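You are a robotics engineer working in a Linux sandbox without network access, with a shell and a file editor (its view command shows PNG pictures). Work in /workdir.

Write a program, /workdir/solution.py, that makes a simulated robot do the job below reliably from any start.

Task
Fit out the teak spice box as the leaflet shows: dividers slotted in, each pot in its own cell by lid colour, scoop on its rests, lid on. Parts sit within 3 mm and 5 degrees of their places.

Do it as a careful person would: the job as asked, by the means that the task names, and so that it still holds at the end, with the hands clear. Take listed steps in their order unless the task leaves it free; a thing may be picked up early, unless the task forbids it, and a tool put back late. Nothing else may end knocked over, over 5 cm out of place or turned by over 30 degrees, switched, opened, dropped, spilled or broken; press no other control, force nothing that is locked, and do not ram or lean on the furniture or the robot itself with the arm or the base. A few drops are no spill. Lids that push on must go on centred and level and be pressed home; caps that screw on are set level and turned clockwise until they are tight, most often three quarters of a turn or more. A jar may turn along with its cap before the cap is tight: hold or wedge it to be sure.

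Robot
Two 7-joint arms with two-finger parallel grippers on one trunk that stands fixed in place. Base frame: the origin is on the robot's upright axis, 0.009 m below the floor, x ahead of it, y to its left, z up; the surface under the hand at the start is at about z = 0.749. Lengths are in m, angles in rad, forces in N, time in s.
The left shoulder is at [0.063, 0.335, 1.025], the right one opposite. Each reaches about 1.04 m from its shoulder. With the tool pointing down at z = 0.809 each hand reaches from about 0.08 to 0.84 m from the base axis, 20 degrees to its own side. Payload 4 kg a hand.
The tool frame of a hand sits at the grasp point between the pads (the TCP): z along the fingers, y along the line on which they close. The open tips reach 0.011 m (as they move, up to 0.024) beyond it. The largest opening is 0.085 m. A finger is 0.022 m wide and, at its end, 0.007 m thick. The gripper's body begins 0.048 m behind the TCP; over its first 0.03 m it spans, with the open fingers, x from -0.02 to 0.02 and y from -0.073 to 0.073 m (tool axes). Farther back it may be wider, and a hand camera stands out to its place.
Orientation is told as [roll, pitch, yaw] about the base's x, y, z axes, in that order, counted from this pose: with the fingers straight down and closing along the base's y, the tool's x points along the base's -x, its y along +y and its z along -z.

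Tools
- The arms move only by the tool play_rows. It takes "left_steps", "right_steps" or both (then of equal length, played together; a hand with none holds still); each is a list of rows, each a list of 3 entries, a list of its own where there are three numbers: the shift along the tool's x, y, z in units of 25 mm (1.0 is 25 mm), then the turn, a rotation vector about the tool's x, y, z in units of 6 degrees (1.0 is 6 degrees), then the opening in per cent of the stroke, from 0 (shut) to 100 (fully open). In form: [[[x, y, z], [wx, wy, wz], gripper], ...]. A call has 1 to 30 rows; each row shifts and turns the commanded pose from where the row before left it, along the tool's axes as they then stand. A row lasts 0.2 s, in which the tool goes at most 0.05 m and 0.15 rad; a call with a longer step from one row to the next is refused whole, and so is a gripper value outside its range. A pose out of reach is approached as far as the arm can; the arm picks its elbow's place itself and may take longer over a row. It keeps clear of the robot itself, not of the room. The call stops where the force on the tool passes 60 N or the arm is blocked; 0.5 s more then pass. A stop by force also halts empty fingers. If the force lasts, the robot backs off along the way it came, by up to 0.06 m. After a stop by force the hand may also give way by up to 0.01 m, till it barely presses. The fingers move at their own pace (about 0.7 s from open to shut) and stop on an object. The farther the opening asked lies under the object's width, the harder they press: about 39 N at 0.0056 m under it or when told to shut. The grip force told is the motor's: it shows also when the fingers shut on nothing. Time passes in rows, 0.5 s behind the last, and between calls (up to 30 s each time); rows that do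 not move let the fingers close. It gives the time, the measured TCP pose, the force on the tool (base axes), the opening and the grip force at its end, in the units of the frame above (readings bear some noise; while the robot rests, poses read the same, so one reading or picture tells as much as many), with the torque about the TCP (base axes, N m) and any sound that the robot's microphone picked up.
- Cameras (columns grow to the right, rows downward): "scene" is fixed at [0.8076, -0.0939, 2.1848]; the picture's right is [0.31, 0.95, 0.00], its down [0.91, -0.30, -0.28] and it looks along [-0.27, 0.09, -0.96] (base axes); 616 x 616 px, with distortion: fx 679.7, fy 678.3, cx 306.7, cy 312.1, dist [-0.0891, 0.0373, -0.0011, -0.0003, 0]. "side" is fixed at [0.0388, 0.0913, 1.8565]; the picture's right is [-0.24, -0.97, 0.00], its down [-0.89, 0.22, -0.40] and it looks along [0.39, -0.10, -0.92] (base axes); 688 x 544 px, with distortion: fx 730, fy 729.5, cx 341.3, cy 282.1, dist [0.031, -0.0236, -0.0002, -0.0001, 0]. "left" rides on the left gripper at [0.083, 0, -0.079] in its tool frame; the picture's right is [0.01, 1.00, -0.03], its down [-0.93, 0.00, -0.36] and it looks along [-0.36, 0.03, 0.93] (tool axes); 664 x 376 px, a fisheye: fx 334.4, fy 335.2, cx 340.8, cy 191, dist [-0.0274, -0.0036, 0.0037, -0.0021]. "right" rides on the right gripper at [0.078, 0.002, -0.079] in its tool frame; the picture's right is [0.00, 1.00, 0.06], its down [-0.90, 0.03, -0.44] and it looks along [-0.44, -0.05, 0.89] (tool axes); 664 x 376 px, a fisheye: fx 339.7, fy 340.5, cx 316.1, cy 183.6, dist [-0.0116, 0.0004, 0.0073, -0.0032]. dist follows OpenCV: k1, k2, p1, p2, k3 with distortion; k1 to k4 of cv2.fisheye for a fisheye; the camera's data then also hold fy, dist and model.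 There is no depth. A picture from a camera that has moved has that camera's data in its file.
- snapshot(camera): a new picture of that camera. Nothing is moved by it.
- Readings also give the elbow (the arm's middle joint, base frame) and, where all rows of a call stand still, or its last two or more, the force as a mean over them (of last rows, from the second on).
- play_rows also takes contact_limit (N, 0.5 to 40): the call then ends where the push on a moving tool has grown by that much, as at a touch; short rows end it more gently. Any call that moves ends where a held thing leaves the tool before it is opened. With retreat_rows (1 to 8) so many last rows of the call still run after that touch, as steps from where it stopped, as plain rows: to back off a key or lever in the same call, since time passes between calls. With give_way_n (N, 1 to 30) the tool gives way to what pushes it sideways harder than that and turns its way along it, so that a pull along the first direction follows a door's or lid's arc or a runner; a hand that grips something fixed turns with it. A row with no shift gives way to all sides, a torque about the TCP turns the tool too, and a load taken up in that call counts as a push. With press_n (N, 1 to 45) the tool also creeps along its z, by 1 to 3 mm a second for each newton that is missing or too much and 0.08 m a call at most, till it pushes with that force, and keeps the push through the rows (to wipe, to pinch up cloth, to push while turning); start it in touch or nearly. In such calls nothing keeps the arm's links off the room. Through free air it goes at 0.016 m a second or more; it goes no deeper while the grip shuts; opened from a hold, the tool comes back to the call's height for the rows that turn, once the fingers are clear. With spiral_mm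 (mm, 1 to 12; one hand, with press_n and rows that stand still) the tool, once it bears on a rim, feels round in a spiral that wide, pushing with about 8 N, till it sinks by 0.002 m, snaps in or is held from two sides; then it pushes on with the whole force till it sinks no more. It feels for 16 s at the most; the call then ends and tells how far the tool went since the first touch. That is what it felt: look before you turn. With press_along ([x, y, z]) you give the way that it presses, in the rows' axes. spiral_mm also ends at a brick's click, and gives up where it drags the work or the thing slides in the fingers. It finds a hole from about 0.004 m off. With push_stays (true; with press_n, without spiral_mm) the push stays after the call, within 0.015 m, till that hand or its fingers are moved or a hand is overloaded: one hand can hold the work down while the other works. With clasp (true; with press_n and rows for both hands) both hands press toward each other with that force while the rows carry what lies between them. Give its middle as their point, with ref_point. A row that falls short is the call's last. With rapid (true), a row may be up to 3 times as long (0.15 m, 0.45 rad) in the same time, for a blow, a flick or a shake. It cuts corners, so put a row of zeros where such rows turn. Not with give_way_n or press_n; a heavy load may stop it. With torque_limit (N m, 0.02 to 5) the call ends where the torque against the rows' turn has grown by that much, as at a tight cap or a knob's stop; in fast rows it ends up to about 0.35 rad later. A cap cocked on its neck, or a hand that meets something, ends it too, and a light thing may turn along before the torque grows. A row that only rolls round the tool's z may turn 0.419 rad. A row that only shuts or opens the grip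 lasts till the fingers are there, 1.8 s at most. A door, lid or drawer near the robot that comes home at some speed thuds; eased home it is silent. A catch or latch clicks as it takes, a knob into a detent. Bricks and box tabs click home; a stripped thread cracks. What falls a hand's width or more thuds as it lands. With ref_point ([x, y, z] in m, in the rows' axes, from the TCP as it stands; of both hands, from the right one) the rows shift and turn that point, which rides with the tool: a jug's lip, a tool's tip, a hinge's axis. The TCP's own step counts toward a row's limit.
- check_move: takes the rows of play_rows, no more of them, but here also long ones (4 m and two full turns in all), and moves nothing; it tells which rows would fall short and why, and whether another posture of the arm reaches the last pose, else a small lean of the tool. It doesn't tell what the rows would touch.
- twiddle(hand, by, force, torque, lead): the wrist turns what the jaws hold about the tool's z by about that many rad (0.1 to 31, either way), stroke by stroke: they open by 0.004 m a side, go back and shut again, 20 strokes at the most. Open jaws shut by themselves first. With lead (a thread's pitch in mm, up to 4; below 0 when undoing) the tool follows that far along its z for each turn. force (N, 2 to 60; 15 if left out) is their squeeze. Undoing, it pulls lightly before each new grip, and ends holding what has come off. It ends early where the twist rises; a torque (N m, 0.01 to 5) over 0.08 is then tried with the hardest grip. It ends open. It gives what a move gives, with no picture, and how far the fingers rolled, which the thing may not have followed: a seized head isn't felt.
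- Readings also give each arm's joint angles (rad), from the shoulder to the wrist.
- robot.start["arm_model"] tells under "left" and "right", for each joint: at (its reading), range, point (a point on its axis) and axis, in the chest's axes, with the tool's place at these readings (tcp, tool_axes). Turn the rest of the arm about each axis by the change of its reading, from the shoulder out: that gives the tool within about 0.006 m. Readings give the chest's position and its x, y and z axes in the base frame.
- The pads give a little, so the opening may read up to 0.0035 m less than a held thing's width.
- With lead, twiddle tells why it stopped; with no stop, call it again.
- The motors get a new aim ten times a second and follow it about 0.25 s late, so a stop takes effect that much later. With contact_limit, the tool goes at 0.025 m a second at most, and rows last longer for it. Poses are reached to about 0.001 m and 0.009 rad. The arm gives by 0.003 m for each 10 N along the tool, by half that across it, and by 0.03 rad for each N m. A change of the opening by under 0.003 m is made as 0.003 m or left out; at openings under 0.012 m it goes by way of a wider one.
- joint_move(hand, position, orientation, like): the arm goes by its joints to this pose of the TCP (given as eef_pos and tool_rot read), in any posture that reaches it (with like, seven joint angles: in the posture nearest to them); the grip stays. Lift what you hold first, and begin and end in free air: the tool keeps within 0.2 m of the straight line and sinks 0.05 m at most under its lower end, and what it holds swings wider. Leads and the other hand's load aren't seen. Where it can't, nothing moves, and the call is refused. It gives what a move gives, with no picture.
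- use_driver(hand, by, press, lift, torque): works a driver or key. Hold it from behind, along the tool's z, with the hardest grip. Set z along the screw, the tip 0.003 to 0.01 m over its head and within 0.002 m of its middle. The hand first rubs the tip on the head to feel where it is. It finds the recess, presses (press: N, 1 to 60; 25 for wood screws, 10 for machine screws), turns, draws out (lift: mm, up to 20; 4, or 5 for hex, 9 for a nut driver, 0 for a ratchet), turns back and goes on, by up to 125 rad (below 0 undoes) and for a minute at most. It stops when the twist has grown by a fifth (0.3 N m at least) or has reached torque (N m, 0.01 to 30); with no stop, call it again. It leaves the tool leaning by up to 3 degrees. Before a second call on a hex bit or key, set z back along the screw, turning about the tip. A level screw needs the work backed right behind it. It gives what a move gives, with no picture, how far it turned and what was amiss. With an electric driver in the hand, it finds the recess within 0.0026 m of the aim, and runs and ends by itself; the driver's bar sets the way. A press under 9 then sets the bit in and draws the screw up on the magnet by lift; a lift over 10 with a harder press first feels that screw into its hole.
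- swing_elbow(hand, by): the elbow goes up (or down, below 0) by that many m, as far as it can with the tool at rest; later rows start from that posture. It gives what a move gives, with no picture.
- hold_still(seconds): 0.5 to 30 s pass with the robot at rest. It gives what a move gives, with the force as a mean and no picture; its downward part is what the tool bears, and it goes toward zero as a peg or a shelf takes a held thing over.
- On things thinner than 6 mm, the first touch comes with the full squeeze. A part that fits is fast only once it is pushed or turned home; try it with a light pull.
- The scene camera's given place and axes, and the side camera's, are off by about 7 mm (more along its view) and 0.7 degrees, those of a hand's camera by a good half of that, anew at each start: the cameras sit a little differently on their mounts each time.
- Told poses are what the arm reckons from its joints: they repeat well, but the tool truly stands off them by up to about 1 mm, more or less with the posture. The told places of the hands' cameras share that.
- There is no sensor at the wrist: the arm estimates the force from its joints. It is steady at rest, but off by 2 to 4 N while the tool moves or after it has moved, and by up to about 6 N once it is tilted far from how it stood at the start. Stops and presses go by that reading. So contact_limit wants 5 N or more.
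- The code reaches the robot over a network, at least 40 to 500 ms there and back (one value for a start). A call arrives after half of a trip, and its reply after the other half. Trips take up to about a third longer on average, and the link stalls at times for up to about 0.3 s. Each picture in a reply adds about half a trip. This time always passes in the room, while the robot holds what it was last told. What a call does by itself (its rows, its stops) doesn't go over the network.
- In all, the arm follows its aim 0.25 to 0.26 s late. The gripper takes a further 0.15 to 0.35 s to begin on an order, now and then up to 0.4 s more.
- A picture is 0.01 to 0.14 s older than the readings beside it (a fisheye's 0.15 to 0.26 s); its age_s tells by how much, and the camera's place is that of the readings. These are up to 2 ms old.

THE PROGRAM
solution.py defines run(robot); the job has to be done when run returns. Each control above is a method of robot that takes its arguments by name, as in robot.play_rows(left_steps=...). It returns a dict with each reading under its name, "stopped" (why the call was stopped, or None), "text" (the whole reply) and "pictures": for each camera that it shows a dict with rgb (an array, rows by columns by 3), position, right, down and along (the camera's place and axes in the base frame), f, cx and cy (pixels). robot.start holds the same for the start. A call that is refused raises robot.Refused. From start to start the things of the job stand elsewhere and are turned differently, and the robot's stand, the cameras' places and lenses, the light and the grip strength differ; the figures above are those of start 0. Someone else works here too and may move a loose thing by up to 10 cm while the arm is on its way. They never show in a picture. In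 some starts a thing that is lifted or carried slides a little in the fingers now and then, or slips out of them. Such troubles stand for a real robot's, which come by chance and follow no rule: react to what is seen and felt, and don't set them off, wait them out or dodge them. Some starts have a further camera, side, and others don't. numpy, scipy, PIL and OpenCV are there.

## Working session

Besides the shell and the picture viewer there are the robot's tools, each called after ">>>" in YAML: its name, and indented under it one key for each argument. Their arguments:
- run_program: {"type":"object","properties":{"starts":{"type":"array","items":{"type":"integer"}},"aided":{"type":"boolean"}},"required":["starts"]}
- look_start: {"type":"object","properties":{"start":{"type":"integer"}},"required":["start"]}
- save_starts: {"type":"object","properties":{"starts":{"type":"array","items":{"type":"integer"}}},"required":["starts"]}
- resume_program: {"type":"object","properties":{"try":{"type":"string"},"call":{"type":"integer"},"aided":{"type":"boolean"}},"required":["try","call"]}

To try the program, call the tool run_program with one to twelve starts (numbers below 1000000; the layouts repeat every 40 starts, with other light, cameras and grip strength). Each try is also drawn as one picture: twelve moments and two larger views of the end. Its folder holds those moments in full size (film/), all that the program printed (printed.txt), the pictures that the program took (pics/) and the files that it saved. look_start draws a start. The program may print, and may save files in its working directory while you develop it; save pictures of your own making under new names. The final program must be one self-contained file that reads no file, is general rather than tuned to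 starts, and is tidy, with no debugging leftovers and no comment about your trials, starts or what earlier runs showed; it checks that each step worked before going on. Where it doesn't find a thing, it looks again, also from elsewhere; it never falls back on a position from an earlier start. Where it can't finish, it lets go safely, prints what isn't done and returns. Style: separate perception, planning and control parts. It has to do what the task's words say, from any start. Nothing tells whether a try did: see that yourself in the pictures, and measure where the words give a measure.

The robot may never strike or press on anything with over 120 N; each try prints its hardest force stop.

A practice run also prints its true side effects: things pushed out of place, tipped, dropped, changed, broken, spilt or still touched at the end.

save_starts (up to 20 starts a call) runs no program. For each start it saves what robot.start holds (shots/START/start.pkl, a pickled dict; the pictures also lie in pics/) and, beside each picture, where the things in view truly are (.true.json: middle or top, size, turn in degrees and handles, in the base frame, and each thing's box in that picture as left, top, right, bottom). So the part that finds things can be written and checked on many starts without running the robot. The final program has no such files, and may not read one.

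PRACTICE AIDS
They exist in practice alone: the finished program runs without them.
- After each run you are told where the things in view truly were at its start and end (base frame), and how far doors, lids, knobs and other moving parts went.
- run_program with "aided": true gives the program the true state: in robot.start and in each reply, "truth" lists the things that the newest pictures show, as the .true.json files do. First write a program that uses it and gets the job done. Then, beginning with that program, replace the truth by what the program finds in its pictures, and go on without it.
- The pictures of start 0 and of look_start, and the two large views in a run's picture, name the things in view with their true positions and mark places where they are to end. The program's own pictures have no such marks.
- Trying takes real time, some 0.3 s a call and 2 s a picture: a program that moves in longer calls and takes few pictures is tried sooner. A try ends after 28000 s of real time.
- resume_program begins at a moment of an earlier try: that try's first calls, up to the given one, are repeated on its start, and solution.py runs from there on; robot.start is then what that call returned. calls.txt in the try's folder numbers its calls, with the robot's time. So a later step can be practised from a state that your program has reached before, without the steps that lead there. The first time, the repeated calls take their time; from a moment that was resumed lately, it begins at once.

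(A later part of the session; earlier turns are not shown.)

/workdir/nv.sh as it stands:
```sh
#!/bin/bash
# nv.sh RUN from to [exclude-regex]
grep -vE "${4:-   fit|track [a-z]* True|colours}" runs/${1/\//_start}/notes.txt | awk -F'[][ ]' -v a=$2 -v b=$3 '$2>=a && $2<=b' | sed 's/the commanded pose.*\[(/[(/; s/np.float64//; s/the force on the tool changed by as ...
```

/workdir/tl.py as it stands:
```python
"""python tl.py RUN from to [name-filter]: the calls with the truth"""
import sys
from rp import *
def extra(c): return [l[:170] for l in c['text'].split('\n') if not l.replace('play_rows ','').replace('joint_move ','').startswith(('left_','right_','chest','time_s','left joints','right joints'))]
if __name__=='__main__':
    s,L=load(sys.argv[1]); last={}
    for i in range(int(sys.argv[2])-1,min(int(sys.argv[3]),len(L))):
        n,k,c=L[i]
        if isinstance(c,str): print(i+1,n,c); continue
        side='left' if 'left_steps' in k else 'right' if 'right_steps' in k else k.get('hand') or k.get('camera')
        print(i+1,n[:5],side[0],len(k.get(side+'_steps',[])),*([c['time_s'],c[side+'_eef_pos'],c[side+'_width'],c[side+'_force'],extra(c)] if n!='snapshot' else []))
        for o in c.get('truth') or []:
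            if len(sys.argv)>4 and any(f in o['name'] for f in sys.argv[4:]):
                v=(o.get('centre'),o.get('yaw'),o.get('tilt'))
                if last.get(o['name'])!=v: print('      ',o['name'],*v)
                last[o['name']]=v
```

>>> run_program:
  starts: [243,244,245,247,248,249,250,251,252,253,254,277]

```text
start 243: the program ran to its end; ended at 1117 s after 520 calls; force stops 0; side effects: none; picture: runs/033_start243/film.png
truly, at the start (base frame, m): teak spice box middle [0.469, -0.025, 0.761], turned -94.0 degrees; short divider middle [0.29, -0.314, 0.762], turned 87.0 degrees; short divider middle [0.323, -0.315, 0.762], turned 87.0 degrees; short divider middle [0.354, -0.304, 0.762], turned 82.0 degrees; long divider middle [0.301, 0.284, 0.762], turned 88.0 degrees; long divider middle [0.348, 0.281, 0.762], turned 85.0 degrees; turmeric pot middle [0.449, 0.307, 0.777], turned -94.0 degrees; pepper pot middle [0.515, 0.179, 0.777], turned 160.0 degrees; chilli pot middle [0.512, 0.24, 0.777], turned 68.0 degrees; salt pot middle [0.58, 0.231, 0.777], turned -103.0 degrees; cardamom pot middle [0.509, 0.3, 0.777], turned -75.0 degrees; urad dal pot middle [0.593, 0.17, 0.777], turned 133.0 degrees; cloves pot middle [0.452, 0.157, 0.777], turned 155.0 degrees; toor dal pot middle [0.528, 0.377, 0.777], turned 23.0 degrees; cumin pot middle [0.595, 0.367, 0.777], turned 40.0 degrees; hing pot middle [0.591, 0.3, 0.777], turned -74.0 degrees
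truly, at the end (base frame, m): teak spice box middle [0.469, -0.025, 0.761], turned -94.0 degrees; short divider middle [0.487, 0.03, 0.764], turned -4.0 degrees; short divider middle [0.48, -0.081, 0.764], turned -4.0 degrees; short divider middle [0.483, -0.026, 0.764], turned -4.0 degrees; long divider middle [0.455, -0.024, 0.764], turned 86.0 degrees; long divider middle [0.511, -0.028, 0.764], turned 86.0 degrees; turmeric pot middle [0.544, 0.053, 0.779], turned -112.0 degrees; pepper pot middle [0.541, -0.003, 0.779], turned 156.0 degrees; chilli pot middle [0.537, -0.057, 0.779], turned 52.0 degrees; salt pot middle [0.533, -0.113, 0.779], turned -137.0 degrees; cardamom pot middle [0.489, 0.057, 0.779], turned -92.0 degrees; urad dal pot middle [0.486, 0.001, 0.779], turned 114.0 degrees; cloves pot middle [0.481, -0.054, 0.779], turned 136.0 degrees; toor dal pot middle [0.477, -0.11, 0.779], turned -11.0 degrees; cumin pot middle [0.432, 0.061, 0.779], turned 8.0 degrees; hing pot middle [0.43, 0.005, 0.779], turned -108.0 degrees
[192] red pot: the fingers met something on their way down
[520] the spice box is fitted out
[520] real 1614 cpu 135 elbow (0.3399, 44)

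start 244: the program ran to its end; ended at 1271 s after 554 calls; force stops 0; side effects: none; picture: runs/033_start244/film.png
truly, at the start (base frame, m): teak spice box middle [0.659, -0.007, 0.752], turned -82.0 degrees; short divider middle [0.502, -0.328, 0.753], turned 95.0 degrees; short divider middle [0.547, -0.321, 0.753], turned 95.0 degrees; short divider middle [0.573, -0.322, 0.753], turned 95.0 degrees; long divider middle [0.483, 0.305, 0.753], turned 91.0 degrees; long divider middle [0.522, 0.319, 0.753], turned 82.0 degrees; turmeric pot middle [0.705, 0.291, 0.769], turned -146.0 degrees; pepper pot middle [0.613, 0.351, 0.769], turned 53.0 degrees; chilli pot middle [0.695, 0.352, 0.769], turned -43.0 degrees; salt pot middle [0.624, 0.197, 0.769], turned -54.0 degrees; cardamom pot middle [0.78, 0.343, 0.769], turned 156.0 degrees; urad dal pot middle [0.622, 0.275, 0.769], turned -7.0 degrees; cloves pot middle [0.687, 0.428, 0.769], turned 77.0 degrees; toor dal pot middle [0.777, 0.278, 0.769], turned -89.0 degrees; cumin pot middle [0.696, 0.198, 0.769], turned 49.0 degrees; hing pot middle [0.79, 0.202, 0.769], turned -26.0 degrees
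truly, at the end (base frame, m): teak spice box middle [0.659, -0.008, 0.752], turned -82.0 degrees; short divider middle [0.682, -0.064, 0.755], turned -172.0 degrees; short divider middle [0.674, -0.006, 0.755], turned 8.0 degrees; short divider middle [0.666, 0.053, 0.755], turned 8.0 degrees; long divider middle [0.645, -0.01, 0.755], turned 98.0 degrees; long divider middle [0.704, -0.002, 0.755], turned 98.0 degrees; turmeric pot middle [0.723, 0.089, 0.771], turned -150.0 degrees; pepper pot middle [0.73, 0.031, 0.771], turned 30.0 degrees; chilli pot middle [0.737, -0.026, 0.771], turned -50.0 degrees; salt pot middle [0.745, -0.085, 0.771], turned 45.0 degrees; cardamom pot middle [0.663, 0.081, 0.771], turned 134.0 degrees; urad dal pot middle [0.672, 0.023, 0.771], turned -13.0 degrees; cloves pot middle [0.679, -0.035, 0.771], turned 40.0 degrees; toor dal pot middle [0.687, -0.092, 0.771], turned -126.0 degrees; cumin pot middle [0.605, 0.073, 0.771], turned 41.0 degrees; hing pot middle [0.612, 0.016, 0.771], turned -49.0 degrees
[176] blue pot: it is not between the fingers
[554] the spice box is fitted out
[554] real 1692 cpu 130 elbow (0.3679, 120)

start 245: the program ran to its end; ended at 3221 s after 1008 calls; force stops 0; side effects: pressed on wall rack with the arm or base; picture: runs/033_start245/film.png
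truly, at the start (base frame, m): teak spice box middle [0.648, 0.016, 0.771], turned -84.0 degrees; short divider middle [0.516, -0.322, 0.772], turned 100.0 degrees; short divider middle [0.552, -0.316, 0.772], turned 100.0 degrees; short divider middle [0.588, -0.31, 0.772], turned 100.0 degrees; long divider middle [0.436, 0.314, 0.772], turned 94.0 degrees; long divider middle [0.472, 0.316, 0.772], turned 94.0 degrees; turmeric pot middle [0.734, 0.279, 0.788], turned 152.0 degrees; pepper pot middle [0.649, 0.352, 0.788], turned 91.0 degrees; chilli pot middle [0.719, 0.46, 0.788], turned -57.0 degrees; salt pot middle [0.712, 0.376, 0.788], turned -110.0 degrees; cardamom pot middle [0.655, 0.429, 0.788], turned -44.0 degrees; urad dal pot middle [0.573, 0.297, 0.788], turned -20.0 degrees; cloves pot middle [0.667, 0.29, 0.788], turned -96.0 degrees; toor dal pot middle [0.655, 0.217, 0.788], turned 153.0 degrees; cumin pot middle [0.757, 0.21, 0.788], turned -164.0 degrees; hing pot middle [0.588, 0.461, 0.788], turned -1.0 degrees
truly, at the end (base frame, m): teak spice box middle [0.648, 0.016, 0.771], turned -84.0 degrees; short divider middle [0.67, -0.041, 0.774], turned -174.0 degrees; short divider middle [0.664, 0.018, 0.774], turned 6.0 degrees; short divider middle [0.657, 0.078, 0.774], turned 6.0 degrees; long divider middle [0.634, 0.015, 0.774], turned 96.0 degrees; long divider middle [0.694, 0.021, 0.774], turned 97.0 degrees; turmeric pot middle [0.714, 0.113, 0.79], turned 144.0 degrees; pepper pot middle [0.72, 0.055, 0.79], turned 68.0 degrees; chilli pot middle [0.727, 0.671, 0.774], turned 62.0 degrees; salt pot middle [0.733, -0.065, 0.79], turned -133.0 degrees; cardamom pot middle [0.654, 0.108, 0.79], turned -66.0 degrees; urad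 dal pot middle [0.661, 0.047, 0.79], turned -43.0 degrees; cloves pot middle [0.668, -0.011, 0.79], turned -104.0 degrees; toor dal pot middle [0.673, -0.071, 0.79], turned 129.0 degrees; cumin pot middle [0.594, 0.101, 0.79], turned -170.0 degrees; hing pot middle [0.602, 0.042, 0.79], turned -24.0 degrees
[203] red pot: it is not between the fingers
[225] red pot: there is no way to take it
[350] red pot: it was not found
[641] red pot: there is no way to take it
[735] red pot: there is no way to take it
[771] red pot: there is no way to take it
[904] red pot: there is no way to take it
[1007] the red pot could not be fitted
[1008] not done: red pot, scoop, lid
[1008] real 3984 cpu 878 elbow (0.436, 250)

start 247: the program ran to its end; ended at 1307 s after 570 calls; force stops 0; side effects: none; picture: runs/033_start247/film.png
truly, at the start (base frame, m): teak spice box middle [0.566, 0.026, 0.767], turned -81.0 degrees; short divider middle [0.403, -0.309, 0.768], turned 97.0 degrees; short divider middle [0.436, -0.305, 0.768], turned 97.0 degrees; short divider middle [0.47, -0.301, 0.768], turned 97.0 degrees; long divider middle [0.396, 0.302, 0.768], turned 98.0 degrees; long divider middle [0.416, 0.302, 0.768], turned 96.0 degrees; turmeric pot middle [0.625, 0.206, 0.783], turned -162.0 degrees; pepper pot middle [0.675, 0.278, 0.783], turned 53.0 degrees; chilli pot middle [0.652, 0.449, 0.783], turned -124.0 degrees; salt pot middle [0.498, 0.347, 0.783], turned 87.0 degrees; cardamom pot middle [0.492, 0.438, 0.783], turned -12.0 degrees; urad dal pot middle [0.59, 0.455, 0.783], turned -65.0 degrees; cloves pot middle [0.516, 0.286, 0.783], turned 175.0 degrees; toor dal pot middle [0.579, 0.37, 0.783], turned 165.0 degrees; cumin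 pot middle [0.653, 0.375, 0.783], turned -147.0 degrees; hing pot middle [0.603, 0.274, 0.783], turned -151.0 degrees
truly, at the end (base frame, m): teak spice box middle [0.566, 0.026, 0.767], turned -81.0 degrees; short divider middle [0.589, -0.028, 0.77], turned -171.0 degrees; short divider middle [0.581, 0.027, 0.77], turned -171.0 degrees; short divider middle [0.572, 0.083, 0.77], turned 9.0 degrees; long divider middle [0.553, 0.023, 0.77], turned 99.0 degrees; long divider middle [0.608, 0.032, 0.77], turned 99.0 degrees; turmeric pot middle [0.623, 0.117, 0.784], turned -168.0 degrees; pepper pot middle [0.632, 0.064, 0.784], turned 47.0 degrees; chilli pot middle [0.641, 0.008, 0.784], turned -160.0 degrees; salt pot middle [0.65, -0.047, 0.784], turned 50.0 degrees; cardamom pot middle [0.568, 0.11, 0.784], turned -32.0 degrees; urad dal pot middle [0.577, 0.055, 0.784], turned -86.0 degrees; cloves pot middle [0.585, 0.0, 0.784], turned 154.0 degrees; toor dal pot middle [0.593, -0.055, 0.784], turned 131.0 degrees; cumin pot middle [0.513, 0.101, 0.784], turned -168.0 degrees; hing pot middle [0.521, 0.046, 0.784], turned -171.0 degrees
[102] left short divider: the fingers met something on their way down
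[288] orange pot: it is not between the fingers
[570] the spice box is fitted out
[570] real 1958 cpu 235 elbow (0.3941, 147)

start 248: the program ran to its end; ended at 1172 s after 556 calls; force stops 0; side effects: none; picture: runs/033_start248/film.png
truly, at the start (base frame, m): teak spice box middle [0.538, -0.022, 0.756], turned -103.0 degrees; short divider middle [0.298, -0.279, 0.757], turned 77.0 degrees; short divider middle [0.33, -0.286, 0.757], turned 77.0 degrees; short divider middle [0.362, -0.293, 0.757], turned 77.0 degrees; long divider middle [0.373, 0.318, 0.757], turned 79.0 degrees; long divider middle [0.404, 0.311, 0.757], turned 79.0 degrees; turmeric pot middle [0.511, 0.263, 0.771], turned -105.0 degrees; pepper pot middle [0.615, 0.17, 0.771], turned 24.0 degrees; chilli pot middle [0.526, 0.395, 0.771], turned -51.0 degrees; salt pot middle [0.494, 0.334, 0.771], turned -32.0 degrees; cardamom pot middle [0.612, 0.379, 0.771], turned 136.0 degrees; urad dal pot middle [0.471, 0.191, 0.771], turned 33.0 degrees; cloves pot middle [0.668, 0.305, 0.771], turned -91.0 degrees; toor dal pot middle [0.581, 0.25, 0.771], turned -138.0 degrees; cumin pot middle [0.55, 0.162, 0.771], turned -97.0 degrees; hing pot middle [0.573, 0.311, 0.771], turned -163.0 degrees
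truly, at the end (base frame, m): teak spice box middle [0.538, -0.022, 0.756], turned -103.0 degrees; short divider middle [0.551, -0.026, 0.759], turned -13.0 degrees; short divider middle [0.54, -0.078, 0.759], turned -13.0 degrees; short divider middle [0.563, 0.027, 0.759], turned -13.0 degrees; long divider middle [0.525, -0.02, 0.759], turned 77.0 degrees; long divider middle [0.578, -0.031, 0.759], turned 77.0 degrees; turmeric pot middle [0.622, 0.042, 0.773], turned -133.0 degrees; pepper pot middle [0.61, -0.011, 0.773], turned 10.0 degrees; chilli pot middle [0.599, -0.065, 0.773], turned -94.0 degrees; salt pot middle [0.588, -0.116, 0.773], turned -60.0 degrees; cardamom pot middle [0.57, 0.053, 0.773], turned 107.0 degrees; urad dal pot middle [0.557, 0.0, 0.773], turned 21.0 degrees; cloves pot middle [0.546, -0.052, 0.773], turned -89.0 degrees; toor dal pot middle [0.534, -0.104, 0.773], turned -165.0 degrees; cumin pot middle [0.517, 0.065, 0.773], turned -109.0 degrees; hing pot middle [0.504, 0.012, 0.773], turned 170.0 degrees
[556] the spice box is fitted out
[556] real 1676 cpu 113 elbow (0.3589, 120)

start 249: the program ran to its end; ended at 2673 s after 787 calls; force stops 0; side effects: none; picture: runs/033_start249/film.png
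truly, at the start (base frame, m): teak spice box middle [0.602, -0.039, 0.765], turned -81.0 degrees; short divider middle [0.4, -0.356, 0.766], turned 83.0 degrees; short divider middle [0.429, -0.359, 0.766], turned 88.0 degrees; short divider middle [0.464, -0.352, 0.766], turned 88.0 degrees; long divider middle [0.406, 0.272, 0.766], turned -92.0 degrees; long divider middle [0.44, 0.271, 0.766], turned 88.0 degrees; turmeric pot middle [0.622, 0.383, 0.781], turned -45.0 degrees; pepper pot middle [0.617, 0.316, 0.781], turned 126.0 degrees; chilli pot middle [0.702, 0.239, 0.781], turned 28.0 degrees; salt pot middle [0.687, 0.171, 0.781], turned -34.0 degrees; cardamom pot middle [0.684, 0.296, 0.781], turned 91.0 degrees; urad dal pot middle [0.545, 0.381, 0.781], turned -47.0 degrees; cloves pot middle [0.695, 0.355, 0.781], turned 63.0 degrees; toor dal pot middle [0.619, 0.148, 0.781], turned -49.0 degrees; cumin pot middle [0.554, 0.239, 0.781], turned 65.0 degrees; hing pot middle [0.545, 0.314, 0.781], turned -61.0 degrees
truly, at the end (base frame, m): teak spice box middle [0.602, -0.039, 0.765], turned -81.0 degrees; short divider middle [0.626, -0.092, 0.768], turned 9.0 degrees; short divider middle [0.617, -0.036, 0.768], turned 9.0 degrees; short divider middle [0.607, 0.019, 0.768], turned 9.0 degrees; long divider middle [0.589, -0.041, 0.768], turned -80.0 degrees; long divider middle [0.644, -0.032, 0.768], turned 99.0 degrees; turmeric pot middle [0.658, 0.055, 0.783], turned -65.0 degrees; pepper pot middle [0.668, 0.0, 0.783], turned 106.0 degrees; chilli pot middle [0.678, -0.055, 0.783], turned 5.0 degrees; salt pot middle [0.686, -0.111, 0.783], turned -54.0 degrees; cardamom pot middle [0.603, 0.047, 0.783], turned 85.0 degrees; urad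 dal pot middle [0.612, -0.009, 0.783], turned -82.0 degrees; cloves pot middle [0.621, -0.064, 0.783], turned 72.0 degrees; toor dal pot middle [0.631, -0.121, 0.783], turned -55.0 degrees; cumin pot middle [0.547, 0.037, 0.783], turned 44.0 degrees; hing pot middle [0.556, -0.018, 0.783], turned -104.0 degrees
[133] back long divider: it is not between the fingers
[184] front long divider: it is not between the fingers
[208] front long divider: it is not between the fingers
[234] front long divider: it is not between the fingers
[260] front long divider: it is not between the fingers
[285] front long divider: it is not between the fingers
[309] front long divider: it is not between the fingers
[335] front long divider: it is not between the fingers
[613] pink pot: it is not between the fingers
[787] the spice box is fitted out
[787] real 4008 cpu 1161 elbow (0.3531, 123)

start 250: the program ran to its end; ended at 1344 s after 658 calls; force stops 0; side effects: none; picture: runs/033_start250/film.png
truly, at the start (base frame, m): teak spice box middle [0.629, -0.022, 0.766], turned -86.0 degrees; short divider middle [0.418, -0.347, 0.767], turned 88.0 degrees; short divider middle [0.452, -0.348, 0.767], turned 88.0 degrees; short divider middle [0.475, -0.351, 0.767], turned 89.0 degrees; long divider middle [0.481, 0.28, 0.767], turned 86.0 degrees; long divider middle [0.499, 0.287, 0.767], turned 86.0 degrees; turmeric pot middle [0.762, 0.39, 0.782], turned -93.0 degrees; pepper pot middle [0.745, 0.259, 0.782], turned -144.0 degrees; chilli pot middle [0.731, 0.158, 0.782], turned -64.0 degrees; salt pot middle [0.683, 0.326, 0.782], turned -152.0 degrees; cardamom pot middle [0.603, 0.366, 0.782], turned -53.0 degrees; urad dal pot middle [0.684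, 0.253, 0.782], turned 146.0 degrees; cloves pot middle [0.596, 0.231, 0.782], turned -175.0 degrees; toor dal pot middle [0.578, 0.165, 0.782], turned 118.0 degrees; cumin pot middle [0.665, 0.172, 0.782], turned -174.0 degrees; hing pot middle [0.621, 0.304, 0.782], turned -7.0 degrees
truly, at the end (base frame, m): teak spice box middle [0.629, -0.022, 0.766], turned -86.0 degrees; short divider middle [0.648, -0.077, 0.769], turned 4.0 degrees; short divider middle [0.64, 0.034, 0.769], turned 4.0 degrees; short divider middle [0.644, -0.022, 0.769], turned 4.0 degrees; long divider middle [0.616, -0.024, 0.769], turned 94.0 degrees; long divider middle [0.671, -0.02, 0.769], turned -86.0 degrees; turmeric pot middle [0.694, 0.066, 0.784], turned -120.0 degrees; pepper pot middle [0.698, 0.011, 0.784], turned -172.0 degrees; chilli pot middle [0.701, -0.045, 0.784], turned -75.0 degrees; salt pot middle [0.705, -0.101, 0.784], turned 178.0 degrees; cardamom pot middle [0.638, 0.063, 0.784], turned -82.0 degrees; urad dal pot middle [0.642, 0.005, 0.784], turned 137.0 degrees; cloves pot middle [0.646, -0.05, 0.784], turned 173.0 degrees; toor dal pot middle [0.65, -0.106, 0.784], turned 107.0 degrees; cumin pot middle [0.582, 0.059, 0.784], turned 175.0 degrees; hing pot middle [0.586, 0.003, 0.784], turned -19.0 degrees
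[446] scoop: it is not between the fingers
[658] the spice box is fitted out
[658] real 1998 cpu 177 elbow (0.335, 117)

start 251: the program ran to its end; ended at 1571 s after 349 calls; force stops 0; side effects: none; picture: runs/033_start251/film.png
truly, at the start (base frame, m): teak spice box middle [0.536, -0.084, 0.756], turned -100.0 degrees; short divider middle [0.293, -0.404, 0.757], turned 94.0 degrees; short divider middle [0.327, -0.401, 0.757], turned 94.0 degrees; short divider middle [0.361, -0.399, 0.757], turned 94.0 degrees; long divider middle [0.337, 0.236, 0.757], turned 86.0 degrees; long divider middle [0.371, 0.234, 0.757], turned -93.0 degrees; turmeric pot middle [0.621, 0.182, 0.771], turned -74.0 degrees; pepper pot middle [0.685, 0.396, 0.764], turned 105.0 degrees; chilli pot middle [0.49, 0.316, 0.771], turned 0.0 degrees; salt pot middle [0.53, 0.126, 0.771], turned 166.0 degrees; cardamom pot middle [0.541, 0.279, 0.771], turned -92.0 degrees; urad dal pot middle [0.586, 0.406, 0.764], turned 168.0 degrees; cloves pot middle [0.481, 0.175, 0.771], turned -95.0 degrees; toor dal pot middle [0.63, 0.246, 0.771], turned 109.0 degrees; cumin pot middle [0.456, 0.111, 0.771], turned 91.0 degrees; hing pot middle [0.464, 0.26, 0.771], turned -26.0 degrees
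truly, at the end (base frame, m): teak spice box middle [0.536, -0.084, 0.756], turned -100.0 degrees; short divider middle [0.541, -0.141, 0.759], turned 170.0 degrees; short divider middle [0.288, -0.4, 0.752], turned 94.0 degrees; short divider middle [0.55, -0.086, 0.759], turned 170.0 degrees; long divider middle [0.337, 0.236, 0.757], turned 86.0 degrees; long divider middle [0.371, 0.234, 0.757], turned -93.0 degrees; turmeric pot middle [0.621, 0.182, 0.771], turned -74.0 degrees; pepper pot middle [0.685, 0.396, 0.764], turned 105.0 degrees; chilli pot middle [0.49, 0.316, 0.771], turned 0.0 degrees; salt pot middle [0.53, 0.126, 0.771], turned 166.0 degrees; cardamom pot middle [0.541, 0.279, 0.771], turned -92.0 degrees; urad dal pot middle [0.586, 0.406, 0.764], turned 168.0 degrees; cloves pot middle [0.481, 0.175, 0.771], turned -95.0 degrees; toor dal pot middle [0.63, 0.246, 0.771], turned 109.0 degrees; cumin pot middle [0.456, 0.111, 0.771], turned 91.0 degrees; hing pot middle [0.464, 0.26, 0.771], turned -26.0 degrees
[61] right short divider: it is not between the fingers
[135] left short divider: it is not between the fingers
[161] left short divider: it is not between the fingers
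[185] left short divider: it is not between the fingers
[209] left short divider: it is not between the fingers
[235] left short divider: it is not between the fingers
[259] left short divider: it is not between the fingers
[283] left short divider: it is not between the fingers
[307] left short divider: it is not between the fingers
[333] left short divider: it is not between the fingers
[348] the left short divider could not be fitted
[349] not done: left short divider, back long divider, front long divider, blue pot, red pot, black pot, yellow pot, orange pot, purple pot, white pot, green pot, grey pot, teal pot, pink pot, brown pot, scoop, lid
[349] real 2393 cpu 802 elbow (0.3179, 40)

start 252: the program ran to its end; ended at 1289 s after 568 calls; force stops 0; side effects: none; picture: runs/033_start252/film.png
truly, at the start (base frame, m): teak spice box middle [0.588, -0.096, 0.752], turned -105.0 degrees; short divider middle [0.34, -0.413, 0.753], turned 89.0 degrees; short divider middle [0.375, -0.414, 0.753], turned 89.0 degrees; short divider middle [0.409, -0.414, 0.753], turned 89.0 degrees; long divider middle [0.422, 0.274, 0.753], turned 75.0 degrees; long divider middle [0.463, 0.246, 0.753], turned 73.0 degrees; turmeric pot middle [0.736, 0.305, 0.768], turned -173.0 degrees; pepper pot middle [0.552, 0.281, 0.768], turned -78.0 degrees; chilli pot middle [0.725, 0.234, 0.768], turned -95.0 degrees; salt pot middle [0.654, 0.321, 0.768], turned 163.0 degrees; cardamom pot middle [0.544, 0.138, 0.768], turned -103.0 degrees; urad dal pot middle [0.654, 0.257, 0.768], turned 97.0 degrees; cloves pot middle [0.667, 0.101, 0.768], turned -56.0 degrees; toor dal pot middle [0.566, 0.204, 0.768], turned 95.0 degrees; cumin pot middle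 [0.633, 0.163, 0.768], turned 3.0 degrees; hing pot middle [0.696, 0.161, 0.768], turned 163.0 degrees
truly, at the end (base frame, m): teak spice box middle [0.588, -0.096, 0.752], turned -105.0 degrees; short divider middle [0.602, -0.1, 0.755], turned 164.0 degrees; short divider middle [0.587, -0.156, 0.755], turned 164.0 degrees; short divider middle [0.617, -0.045, 0.755], turned 164.0 degrees; long divider middle [0.575, -0.093, 0.755], turned 75.0 degrees; long divider middle [0.63, -0.108, 0.755], turned 75.0 degrees; turmeric pot middle [0.681, -0.032, 0.77], turned 157.0 degrees; pepper pot middle [0.665, -0.087, 0.77], turned -94.0 degrees; chilli pot middle [0.65, -0.144, 0.77], turned -128.0 degrees; salt pot middle [0.634, -0.199, 0.77], turned 133.0 degrees; cardamom pot middle [0.626, -0.017, 0.77], turned -118.0 degrees; urad dal pot middle [0.61, -0.073, 0.77], turned 62.0 degrees; cloves pot middle [0.596, -0.128, 0.77], turned -70.0 degrees; toor dal pot middle [0.579, -0.183, 0.77], turned 64.0 degrees; cumin pot middle [0.569, -0.003, 0.77], turned -13.0 degrees; hing pot middle [0.555, -0.058, 0.77], turned 149.0 degrees
[196] red pot: it is not between the fingers
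[568] the spice box is fitted out
[568] real 1828 cpu 133 elbow (0.3119, 39)

start 253: the program ran to its end; ended at 1154 s after 527 calls; force stops 0; side effects: none; picture: runs/033_start253/film.png
truly, at the start (base frame, m): teak spice box middle [0.528, 0.069, 0.752], turned -98.0 degrees; short divider middle [0.324, -0.292, 0.753], turned 94.0 degrees; short divider middle [0.346, -0.294, 0.753], turned 94.0 degrees; short divider middle [0.391, -0.288, 0.753], turned 94.0 degrees; long divider middle [0.346, 0.384, 0.753], turned 84.0 degrees; long divider middle [0.38, 0.38, 0.753], turned 84.0 degrees; turmeric pot middle [0.549, 0.268, 0.768], turned -137.0 degrees; pepper pot middle [0.482, 0.279, 0.768], turned -88.0 degrees; chilli pot middle [0.477, 0.466, 0.768], turned 10.0 degrees; salt pot middle [0.624, 0.38, 0.768], turned -5.0 degrees; cardamom pot middle [0.614, 0.317, 0.768], turned -84.0 degrees; urad dal pot middle [0.536, 0.532, 0.761], turned -88.0 degrees; cloves pot middle [0.503, 0.412, 0.768], turned 59.0 degrees; toor dal pot middle [0.483, 0.346, 0.768], turned -145.0 degrees; cumin pot middle [0.625, 0.239, 0.768], turned -87.0 degrees; hing pot middle [0.539, 0.326, 0.768], turned -78.0 degrees
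truly, at the end (base frame, m): teak spice box middle [0.528, 0.069, 0.752], turned -98.0 degrees; short divider middle [0.549, 0.123, 0.755], turned 172.0 degrees; short divider middle [0.542, 0.068, 0.755], turned 172.0 degrees; short divider middle [0.535, 0.012, 0.755], turned 172.0 degrees; long divider middle [0.57, 0.064, 0.755], turned 82.0 degrees; long divider middle [0.515, 0.072, 0.755], turned 82.0 degrees; turmeric pot middle [0.609, 0.143, 0.77], turned -144.0 degrees; pepper pot middle [0.602, 0.089, 0.77], turned -112.0 degrees; chilli pot middle [0.594, 0.032, 0.77], turned -13.0 degrees; salt pot middle [0.586, -0.023, 0.77], turned -27.0 degrees; cardamom pot middle [0.554, 0.149, 0.77], turned -90.0 degrees; urad dal pot middle [0.546, 0.095, 0.77], turned -125.0 degrees; cloves pot middle [0.538, 0.04, 0.77], turned 21.0 degrees; toor dal pot middle [0.532, -0.016, 0.77], turned -167.0 degrees; cumin pot middle [0.498, 0.158, 0.77], turned -110.0 degrees; hing pot middle [0.491, 0.102, 0.77], turned -101.0 degrees
[527] the spice box is fitted out
[527] real 1679 cpu 136 elbow (0.4169, 192)

start 254: the program ran to its end; ended at 1233 s after 507 calls; force stops 0; side effects: none; picture: runs/033_start254/film.png
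truly, at the start (base frame, m): teak spice box middle [0.477, 0.078, 0.77], turned -77.0 degrees; short divider middle [0.309, -0.253, 0.771], turned 93.0 degrees; short divider middle [0.343, -0.251, 0.771], turned 93.0 degrees; short divider middle [0.367, -0.253, 0.771], turned 93.0 degrees; long divider middle [0.291, 0.377, 0.771], turned 98.0 degrees; long divider middle [0.343, 0.365, 0.771], turned 98.0 degrees; turmeric pot middle [0.423, 0.427, 0.786], turned 30.0 degrees; pepper pot middle [0.569, 0.572, 0.784], turned 17.0 degrees; chilli pot middle [0.582, 0.469, 0.786], turned -37.0 degrees; salt pot middle [0.427, 0.361, 0.786], turned -164.0 degrees; cardamom pot middle [0.443, 0.283, 0.786], turned -166.0 degrees; urad dal pot middle [0.595, 0.374, 0.786], turned -43.0 degrees; cloves pot middle [0.491, 0.428, 0.786], turned 94.0 degrees; toor dal pot middle [0.517, 0.293, 0.786], turned -33.0 degrees; cumin pot middle [0.492, 0.51, 0.786], turned -73.0 degrees; hing pot middle [0.579, 0.314, 0.786], turned -40.0 degrees
truly, at the end (base frame, m): teak spice box middle [0.477, 0.078, 0.77], turned -77.0 degrees; short divider middle [0.504, 0.026, 0.773], turned 13.0 degrees; short divider middle [0.479, 0.137, 0.773], turned 13.0 degrees; short divider middle [0.492, 0.081, 0.773], turned 13.0 degrees; long divider middle [0.464, 0.075, 0.773], turned 103.0 degrees; long divider middle [0.519, 0.088, 0.773], turned -77.0 degrees; turmeric pot middle [0.528, 0.177, 0.788], turned 13.0 degrees; pepper pot middle [0.54, 0.121, 0.788], turned -44.0 degrees; chilli pot middle [0.553, 0.066, 0.788], turned -68.0 degrees; salt pot middle [0.567, 0.011, 0.788], turned 164.0 degrees; cardamom pot middle [0.473, 0.165, 0.788], turned -167.0 degrees;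 urad dal pot middle [0.486, 0.109, 0.788], turned -90.0 degrees; cloves pot middle [0.498, 0.053, 0.788], turned 62.0 degrees; toor dal pot middle [0.512, -0.003, 0.788], turned -50.0 degrees; cumin pot middle [0.417, 0.151, 0.788], turned -105.0 degrees; hing pot middle [0.43, 0.096, 0.788], turned -57.0 degrees
[507] the spice box is fitted out
[507] real 1713 cpu 116 elbow (0.3892, 216)

start 277: the program ran to its end; ended at 1412 s after 537 calls; force stops 0; side effects: none; picture: runs/033_start277/film.png
truly, at the start (base frame, m): teak spice box middle [0.464, 0.02, 0.757], turned -93.0 degrees; short divider middle [0.263, -0.293, 0.758], turned 88.0 degrees; short divider middle [0.301, -0.294, 0.758], turned 88.0 degrees; short divider middle [0.331, -0.305, 0.758], turned 83.0 degrees; long divider middle [0.28, 0.335, 0.758], turned -93.0 degrees; long divider middle [0.317, 0.333, 0.758], turned 87.0 degrees; turmeric pot middle [0.428, 0.363, 0.775], turned -2.0 degrees; pepper pot middle [0.519, 0.38, 0.775], turned -125.0 degrees; chilli pot middle [0.611, 0.363, 0.775], turned 36.0 degrees; salt pot middle [0.449, 0.29, 0.775], turned -117.0 degrees; cardamom pot middle [0.516, 0.272, 0.775], turned -117.0 degrees; urad dal pot middle [0.426, 0.213, 0.775], turned 112.0 degrees; cloves pot middle [0.596, 0.211, 0.775], turned 115.0 degrees; toor dal pot middle [0.609, 0.427, 0.775], turned 82.0 degrees; cumin pot middle [0.423, 0.43, 0.775], turned 1.0 degrees; hing pot middle [0.514, 0.185, 0.775], turned 110.0 degrees
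truly, at the end (base frame, m): teak spice box middle [0.464, 0.02, 0.757], turned -93.0 degrees; short divider middle [0.483, 0.081, 0.76], turned 177.0 degrees; short divider middle [0.48, 0.019, 0.76], turned -3.0 degrees; short divider middle [0.477, -0.044, 0.76], turned -3.0 degrees; long divider middle [0.449, 0.02, 0.76], turned -93.0 degrees; long divider middle [0.512, 0.017, 0.76], turned 87.0 degrees; turmeric pot middle [0.546, 0.108, 0.777], turned -35.0 degrees; pepper pot middle [0.544, 0.047, 0.777], turned -157.0 degrees; chilli pot middle [0.542, -0.016, 0.777], turned 33.0 degrees; salt pot middle [0.538, -0.078, 0.777], turned -150.0 degrees; cardamom pot middle [0.484, 0.113, 0.777], turned -134.0 degrees; urad dal pot middle [0.483, 0.05, 0.777], turned 109.0 degrees; cloves pot middle [0.48, -0.011, 0.777], turned 97.0 degrees; toor dal pot middle [0.475, -0.076, 0.777], turned 33.0 degrees; cumin pot middle [0.422, 0.115, 0.777], turned -32.0 degrees; hing pot middle [0.42, 0.053, 0.777], turned 92.0 degrees
[537] the spice box is fitted out
[537] real 1929 cpu 173 elbow (0.342, 44)
```

```bash
cd /workdir && ./nv.sh 033/251 52 190 "   fit|colours|track [a-z]+ True|survey|inspect|lose|RESULT|lead" | grep -v "add pot" | head -50; python tl.py 033/251 129 138; echo; ./nv.sh 033/249 150 370 "   fit|colours|track [a-z]+ True|survey|inspect|lose|RESULT|lead|=====|box|scoop|PRINT" | head -36
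```

```text
[52 157s] track True short divider sup 0.75 0.75/61 moved [ 0.28 -0.4 0.15 -0.11 -0.09 0.11]
[52 157s] take cost 0.32: right cost 0.20 gap 9.0 yaw -266 tilt 10 hold [-0. -3.2 37.15] -> right cost 0.04 gap 6.0 yaw -190 tilt 10 hold [-0. -3.2 37.15] 
[56 168s] width 4.8 of 4.8 err [-0.02 -0.33 0. -0.1 -0.13 -0.48] force [0.5, 1.3, 2.6]
[58 172s] STOP stopped in row 6 (right hand): the held thing left the tool; [('right', [-1.8, 1.2, 0.0])]
[61 177s] PRINT right short divider: it is not between the fingers
[73 210s] track True box sup 0.70 0.69/56 0.66/13 0.66/112 0.71/65 moved [ 0.22 0.74 -0.37 0.01 0. 0.08]
[73 210s] track True lid sup 0.77 0.76/140 0.68/92 0.80/134 0.76/139 moved [ 0.28 -0.16 -0.36 0.06 0.08 0.03]
[73 210s] track True short divider sup 0.79 0.78/63 0.84/61 0.67/65 0.75/55 moved [-0.33 0.3 -0.5 -0.29 -0.17 0.38]
[73 210s] track True short divider sup 0.79 0.76/61 0.77/61 0.77/61 0.73/63 moved [-0.47 0. 0.16 0.14 1.2 -0.11]
[79 248s] track True box sup 0.68 0.46/4 0.66/32 0.00/0 moved [-0.13 -0.17 0.08 -0. 0. 0.06]
[79 248s] track True short divider sup 0.78 0.78/61 0.78/61 0.72/63 moved [ 0.32 -0.66 0.33 -0.38 -0.15 0.14]
[79 248s] track True short divider sup 0.78 0.76/62 0.74/57 0.76/64 moved [ 0.46 -0.41 0.36 0.28 -0.58 -0.03]
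[79 248s] add short divider 0.77 [ 312.4 -398. 751.9] lean 118.7 x [-0.48 -0.04 0.88] z [-0.87 -0.06 -0.48] None
[79 248s] ===== right short divider
[82 278s] track True short divider sup 0.71 0.71/61 moved [ 0.18 0.16 0.31 -0.12 -0.15 -0.05]
[82 278s] take cost 1.03: right cost 0.20 gap 6.0 yaw -266 tilt 20 hold [-0. -6.29 41.91] -> right cost 0.08 gap 6.0 yaw -190 tilt 20 hold [-0. -6.29 41.91] 
[86 290s] width 4.8 of 4.8 err [ 0.27 0.43 -0.31 -0.04 -0.1 -0.16] force [-0.9, 0.1, 2.0]
[97 307s] inserted [ 0.63 0.24 -0.28 0.43 0.02 0.1 ] force [-0.1, 1.2, 7.8] width 4.8
[102 314s] track True short divider sup 0.77 0.74/40 0.74/40 moved [-0.4 -0.64 -0.13 -1.32 0.13 0.01]
[102 314s] track True short divider sup 0.77 0.74/40 0.74/40 moved [-0.02 -0.19 -0. -0.42 0.03 -0.01]
[102 314s] ===== middle short divider
[105 331s] track True short divider sup 0.72 0.72/61 moved [-0.12 0.24 0.28 -0.06 0.23 0.05]
[105 331s] take cost 3.82: right cost 3.78 gap 2.5 yaw -266 tilt 0 hold [ 0. 0. 36.13] -> right cost 0.04 gap 6.0 yaw -190 tilt 0 hold [ 0. 0. 36.13] 
[109 349s] width 4.8 of 4.8 err [ 0.24 -0.67 1.2 -0.09 0.31 0.38] force [0.9, 1.6, 2.8]
[120 367s] inserted [ 0.26 -0. -0.34 0.7 -0.12 -0.02] force [-3.9, 1.3, 5.4] width 4.8
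[125 372s] track True short divider sup 0.82 0.79/40 0.80/44 moved [-0.14 -0.27 -0.41 -0.19 0.01 0.05]
[125 372s] track True short divider sup 0.82 0.79/40 0.80/44 moved [-0.01 -0.03 -0.02 -0.06 0. -0. ]
[125 372s] ===== left short divider
[128 410s] track True short divider sup 0.75 0.75/58 moved [ 0.26 0.27 0.09 -0. 0.06 -0. ]
[128 410s] take cost 10.23: right cost 2.03 gap 9.0 yaw -264 tilt 22 hold [ 23. -25.09 13.53] -> left cost 0.04 gap 6.0 yaw -190 tilt 10 hold [ 0. 12.22 37.15] MEETING [ 0.45 -0.01 0.87]
[132 451s] width 17.7 of 27.1 err [ 2.41 -0.05 3.28 -0.18 -0.23 0.03] force [3.0, 1.0, 9.3]
[134 455s] SHORT right [-2.77 0.68 -4.36 -0. 0. -0.4 ] [ 0.31 -0.42 0.81] [-1.03 0.53 -0.32 2.37 -0.47 0.46 -0.28]
[135 457s] PRINT left short divider: it is not between the fingers
[144 478s] track True box sup 0.78 0.22/1 0.80/77 0.74/47 0.62/21 moved [ 0.65 -0.1 -0.01 -0. -0. -0.09]
[144 478s] track True lid sup 0.78 0.78/148 0.73/82 0.80/155 0.75/119 moved [-2.41 -0.46 0.38 -0.04 -0.05 -0.03]
[152 513s] track True box sup 0.83 0.54/7 0.84/63 0.00/0 moved [-0.43 -0.79 0.04 -0. 0. -0.05]
[152 513s] add short divider 0.77 [ 310.1 -398.3 752.2] lean 119.0 x [-0.48 -0.04 0.87] z [-0.87 -0.06 -0.48] None
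[152 513s] ===== left short divider
[154 547s] track True short divider sup 0.72 0.72/58 moved [ 0.13 0.26 -0.09 -0.09 0.14 0. ]
[154 547s] take cost 10.27: right cost 2.08 gap 9.0 yaw -264 tilt 22 hold [ 23. -25.09 13.53] -> left cost 0.04 gap 6.0 yaw -190 tilt 10 hold [ 0. 12.22 37.15] MEETING [ 0.45 -0.01 0.87]
[158 586s] width 18.9 of 27.1 err [ 1.59 -0.41 2.82 0.14 -0.34 -0.02] force [1.7, -0.9, 8.9]
[160 591s] SHORT right [-1.81 0.58 -4.33 0. 0. 0. ] [ 0.3 -0.42 0.81] [-0.54 0.52 0.35 2.39 -0.9 0.68 0.22]
[161 592s] PRINT left short divider: it is not between the fingers
[170 615s] track True box sup 0.79 0.79/101 0.00/0 0.76/145 0.80/59 moved [ 0.61 1.22 -0.53 0. 0. 0.09]
[170 615s] track True lid sup 0.77 0.75/132 0.72/112 0.78/106 0.78/133 moved [-2.2 -0.29 -0.2 0.05 -0.08 -0.09]
[176 647s] track True box sup 0.62 0.36/7 0.58/7 0.58/13 moved [ 0.22 0.84 -0.09 0. -0. 0.61]
[176 647s] add short divider 0.81 [ 307.6 -398.4 752. ] lean 118.5 x [-0.48 -0.03 0.88] z [-0.88 -0.07 -0.48] None
[176 647s] ===== left short divider
[178 682s] track True short divider sup 0.74 0.74/58 moved [ 0.37 0.21 0.25 0.09 -0.16 -0.05]
[178 682s] take cost 10.31: right cost 2.12 gap 12.0 yaw -264 tilt 22 hold [ 23. -25.09 13.53] -> left cost 0.04 gap 6.0 yaw -190 tilt 10 hold [ 0. 12.22 37.15] MEETING [ 0.45 -0.01 0.87]
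129 play_ r 22 444.0 [0.3037, -0.4236, 0.8434] 0.0453 [-0.6, 1.6, 3.1] []
130 play_ r 5 445.6 [0.303, -0.4243, 0.8086] 0.0453 [-0.5, 1.7, 3.7] []
131 play_ r 13 449.0 [0.3094, -0.423, 0.7749] 0.0453 [-3.1, 1.1, 3.0] []
132 play_ r 2 450.9 [0.3117, -0.4232, 0.7775] 0.0177 [3.0, 1.0, 9.3] []
133 play_ r 2 453.3 [0.3121, -0.4234, 0.779] 0.0447 [-0.6, -0.2, 0.6] []
134 play_ r 7 455.4 [0.3042, -0.4231, 0.8042] 0.0447 [-1.2, 2.7, 1.4] []
135 play_ r 4 456.8 [0.3068, -0.4235, 0.849] 0.0447 [0.2, 2.0, 0.8] []
136 play_ r 30 463.5 [0.3602, -0.3669, 1.0372] 0.0849 [-1.1, 1.5, 1.5] []
137 play_ r 2 464.6 [0.3603, -0.3669, 1.037] 0.0849 [-1.1, 1.4, 1.4] []
138 snaps r 0

[153 482s] track True long divider sup 0.75 0.75/78 moved [ 0.01 -0.32 -0.58 0.07 0.03 -0.01]
[153 482s] take cost 1.63: left cost 0.22 gap 6.0 yaw -272 tilt 0 hold [ 0. 16.31 40.72] -> left cost 0.32 gap 4.0 yaw -261 tilt 0 hold [ 0. 16.31 40.72] 
[157 496s] width 4.8 of 4.8 err [-0.09 0.42 0.9 0.04 -0.09 0.1 ] force [0.9, 0.9, -2.0]
[168 516s] inserted [ 0.37 -1.18 0.45 0.02 0.18 -0.03] force [-0.9, -0.4, 2.9] width 4.8
[173 524s] track True long divider sup 0.83 0.79/36 0.80/28 moved [ 0.22 -0.7 -0.86 -0.1 0.17 -0.05]
[173 524s] track True long divider sup 0.83 0.79/37 0.80/29 moved [ 0.04 -0.34 -0.07 -0.02 0.01 -0.01]
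[177 567s] track True long divider sup 0.69 0.69/82 moved [-0.28 -0.1 -0.55 -0.04 -1.13 -0.11]
[177 567s] take cost 7.57: left cost 2.06 gap 12.0 yaw -272 tilt 8 hold [-19.42 -16.31 13.59] -> right cost 0.27 gap 6.0 yaw -81 tilt 20 hold [ 0. 25.32 37.45] MEETING [0.45 0.01 0.92]
[181 614s] width 22.1 of 27.2 err [-0.86 -0.12 2.59 -0.09 0.06 0.02] force [-4.7, 0.1, 3.5]
[198 678s] add long divider 0.77 [422. 270.4 761.2] lean 118.2 x [-0.47 0.02 -0.88] z [ 0.88 -0.03 -0.47] None
[200 714s] track True long divider sup 0.70 0.70/82 moved [-0.14 0.15 0.04 -0.04 -0.24 0.02]
[200 714s] take cost 7.57: left cost 2.06 gap 12.0 yaw -272 tilt 9 hold [-19.42 -16.31 13.59] -> right cost 0.27 gap 6.0 yaw -81 tilt 20 hold [ 0. 25.32 37.45] MEETING [0.45 0.01 0.92]
[204 757s] width 24.0 of 27.2 err [ 0.5 0.2 1.12 0.26 -0.17 -0.46] force [-3.0, 0.8, 4.1]
[205 758s] STOP stopped in row 1 (left hand): the held thing left the tool; [('left', [-1.9, 1.2, -1.7])]
[224 834s] add long divider 0.76 [422.4 270.3 761.5] lean 118.5 x [-0.48 0.02 -0.88] z [ 0.88 -0.03 -0.48] None
[226 871s] track True long divider sup 0.69 0.69/84 moved [-0.45 0.12 -0.41 -0.05 -0.6 -0.06]
[226 871s] take cost 7.57: left cost 2.07 gap 6.0 yaw -272 tilt 9 hold [-19.42 -16.31 13.59] -> right cost 0.27 gap 6.0 yaw -81 tilt 20 hold [ 0. 25.32 37.45] MEETING [0.45 0.01 0.92]
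[230 914s] width 23.7 of 27.2 err [-0.03 0.05 1.7 -0.09 -0.04 0.04] force [-1.0, 0.1, 2.8]
[231 915s] STOP stopped in row 4 (left hand): the held thing left the tool; [('left', [-0.7, -0.3, -2.0])]
[250 984s] add long divider 0.77 [422.7 270.1 761.1] lean 118.2 x [-0.47 0.02 -0.88] z [ 0.88 -0.03 -0.47] None
[252 1020s] track True long divider sup 0.70 0.70/84 moved [-0.24 0.11 0.02 -0.08 0.18 -0.07]
[252 1020s] take cost 7.57: left cost 2.07 gap 6.0 yaw -272 tilt 9 hold [-19.42 -16.31 13.59] -> right cost 0.27 gap 6.0 yaw -81 tilt 20 hold [ 0. 25.32 37.45] MEETING [0.45 0.01 0.92]
[256 1064s] width 25.9 of 27.2 err [-0.14 -0.13 0.47 -0.38 0.06 0.02] force [-0.5, 0.5, 1.6]
[257 1065s] STOP stopped in row 5 (left hand): the held thing left the tool; [('left', [-0.4, -0.8, -0.6])]
[274 1123s] add long divider 0.74 [423.2 270.3 761.5] lean 118.0 x [-0.47 0.01 -0.88] z [ 0.88 -0.03 -0.47] None
[276 1159s] track True long divider sup 0.69 0.69/82 moved [-0.58 -0.45 -0.34 -0.07 -1.48 0.05]
[276 1159s] take cost 7.56: left cost 2.05 gap 12.0 yaw -272 tilt 8 hold [-19.42 -16.31 13.59] -> right cost 0.27 gap 6.0 yaw -81 tilt 20 hold [ 0. 25.32 37.45] MEETING [0.45 0.01 0.92]
[282 1206s] width 22.1 of 27.2 err [-0.99 -0.05 2.11 0.3 -0.02 -0.13] force [-3.2, 0.9, 4.0]
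[299 1268s] add long divider 0.73 [423.5 270.3 761.4] lean 119.2 x [-0.49 0.01 -0.87] z [ 0.87 -0.03 -0.49] None
[301 1304s] track True long divider sup 0.68 0.68/84 moved [-0.41 -0.03 -0.52 -0.01 -1.17 -0.04]
[301 1304s] take cost 8.46: left cost 2.95 gap 4.0 yaw -272 tilt 9 hold [-19.42 -16.31 13.59] -> right cost 0.27 gap 6.0 yaw -81 tilt 20 hold [ 0. 25.32 37.45] MEETING [0.45 0.01 0.92]
[305 1347s] width 26.9 of 27.2 err [ 0.21 0.13 0.46 -0.15 0.15 0.07] force [0.3, 0.6, -0.8]
[306 1349s] STOP stopped in row 6 (left hand): the held thing left the tool; [('left', [-1.5, -0.8, -1.5])]
[323 1406s] add long divider 0.77 [424.1 270.5 761.4] lean 118.3 x [-0.47 0.01 -0.88] z [ 0.88 -0.03 -0.47] None
[325 1442s] track True long divider sup 0.69 0.69/84 moved [-0.17 -0.02 -0.27 -0.05 -0.54 0.01]
[325 1442s] take cost 7.57: left cost 2.06 gap 6.0 yaw -272 tilt 9 hold [-19.42 -16.31 13.59] -> right cost 0.27 gap 6.0 yaw -81 tilt 20 hold [ 0. 25.32 37.45] MEETING [0.45 0.01 0.92]
```

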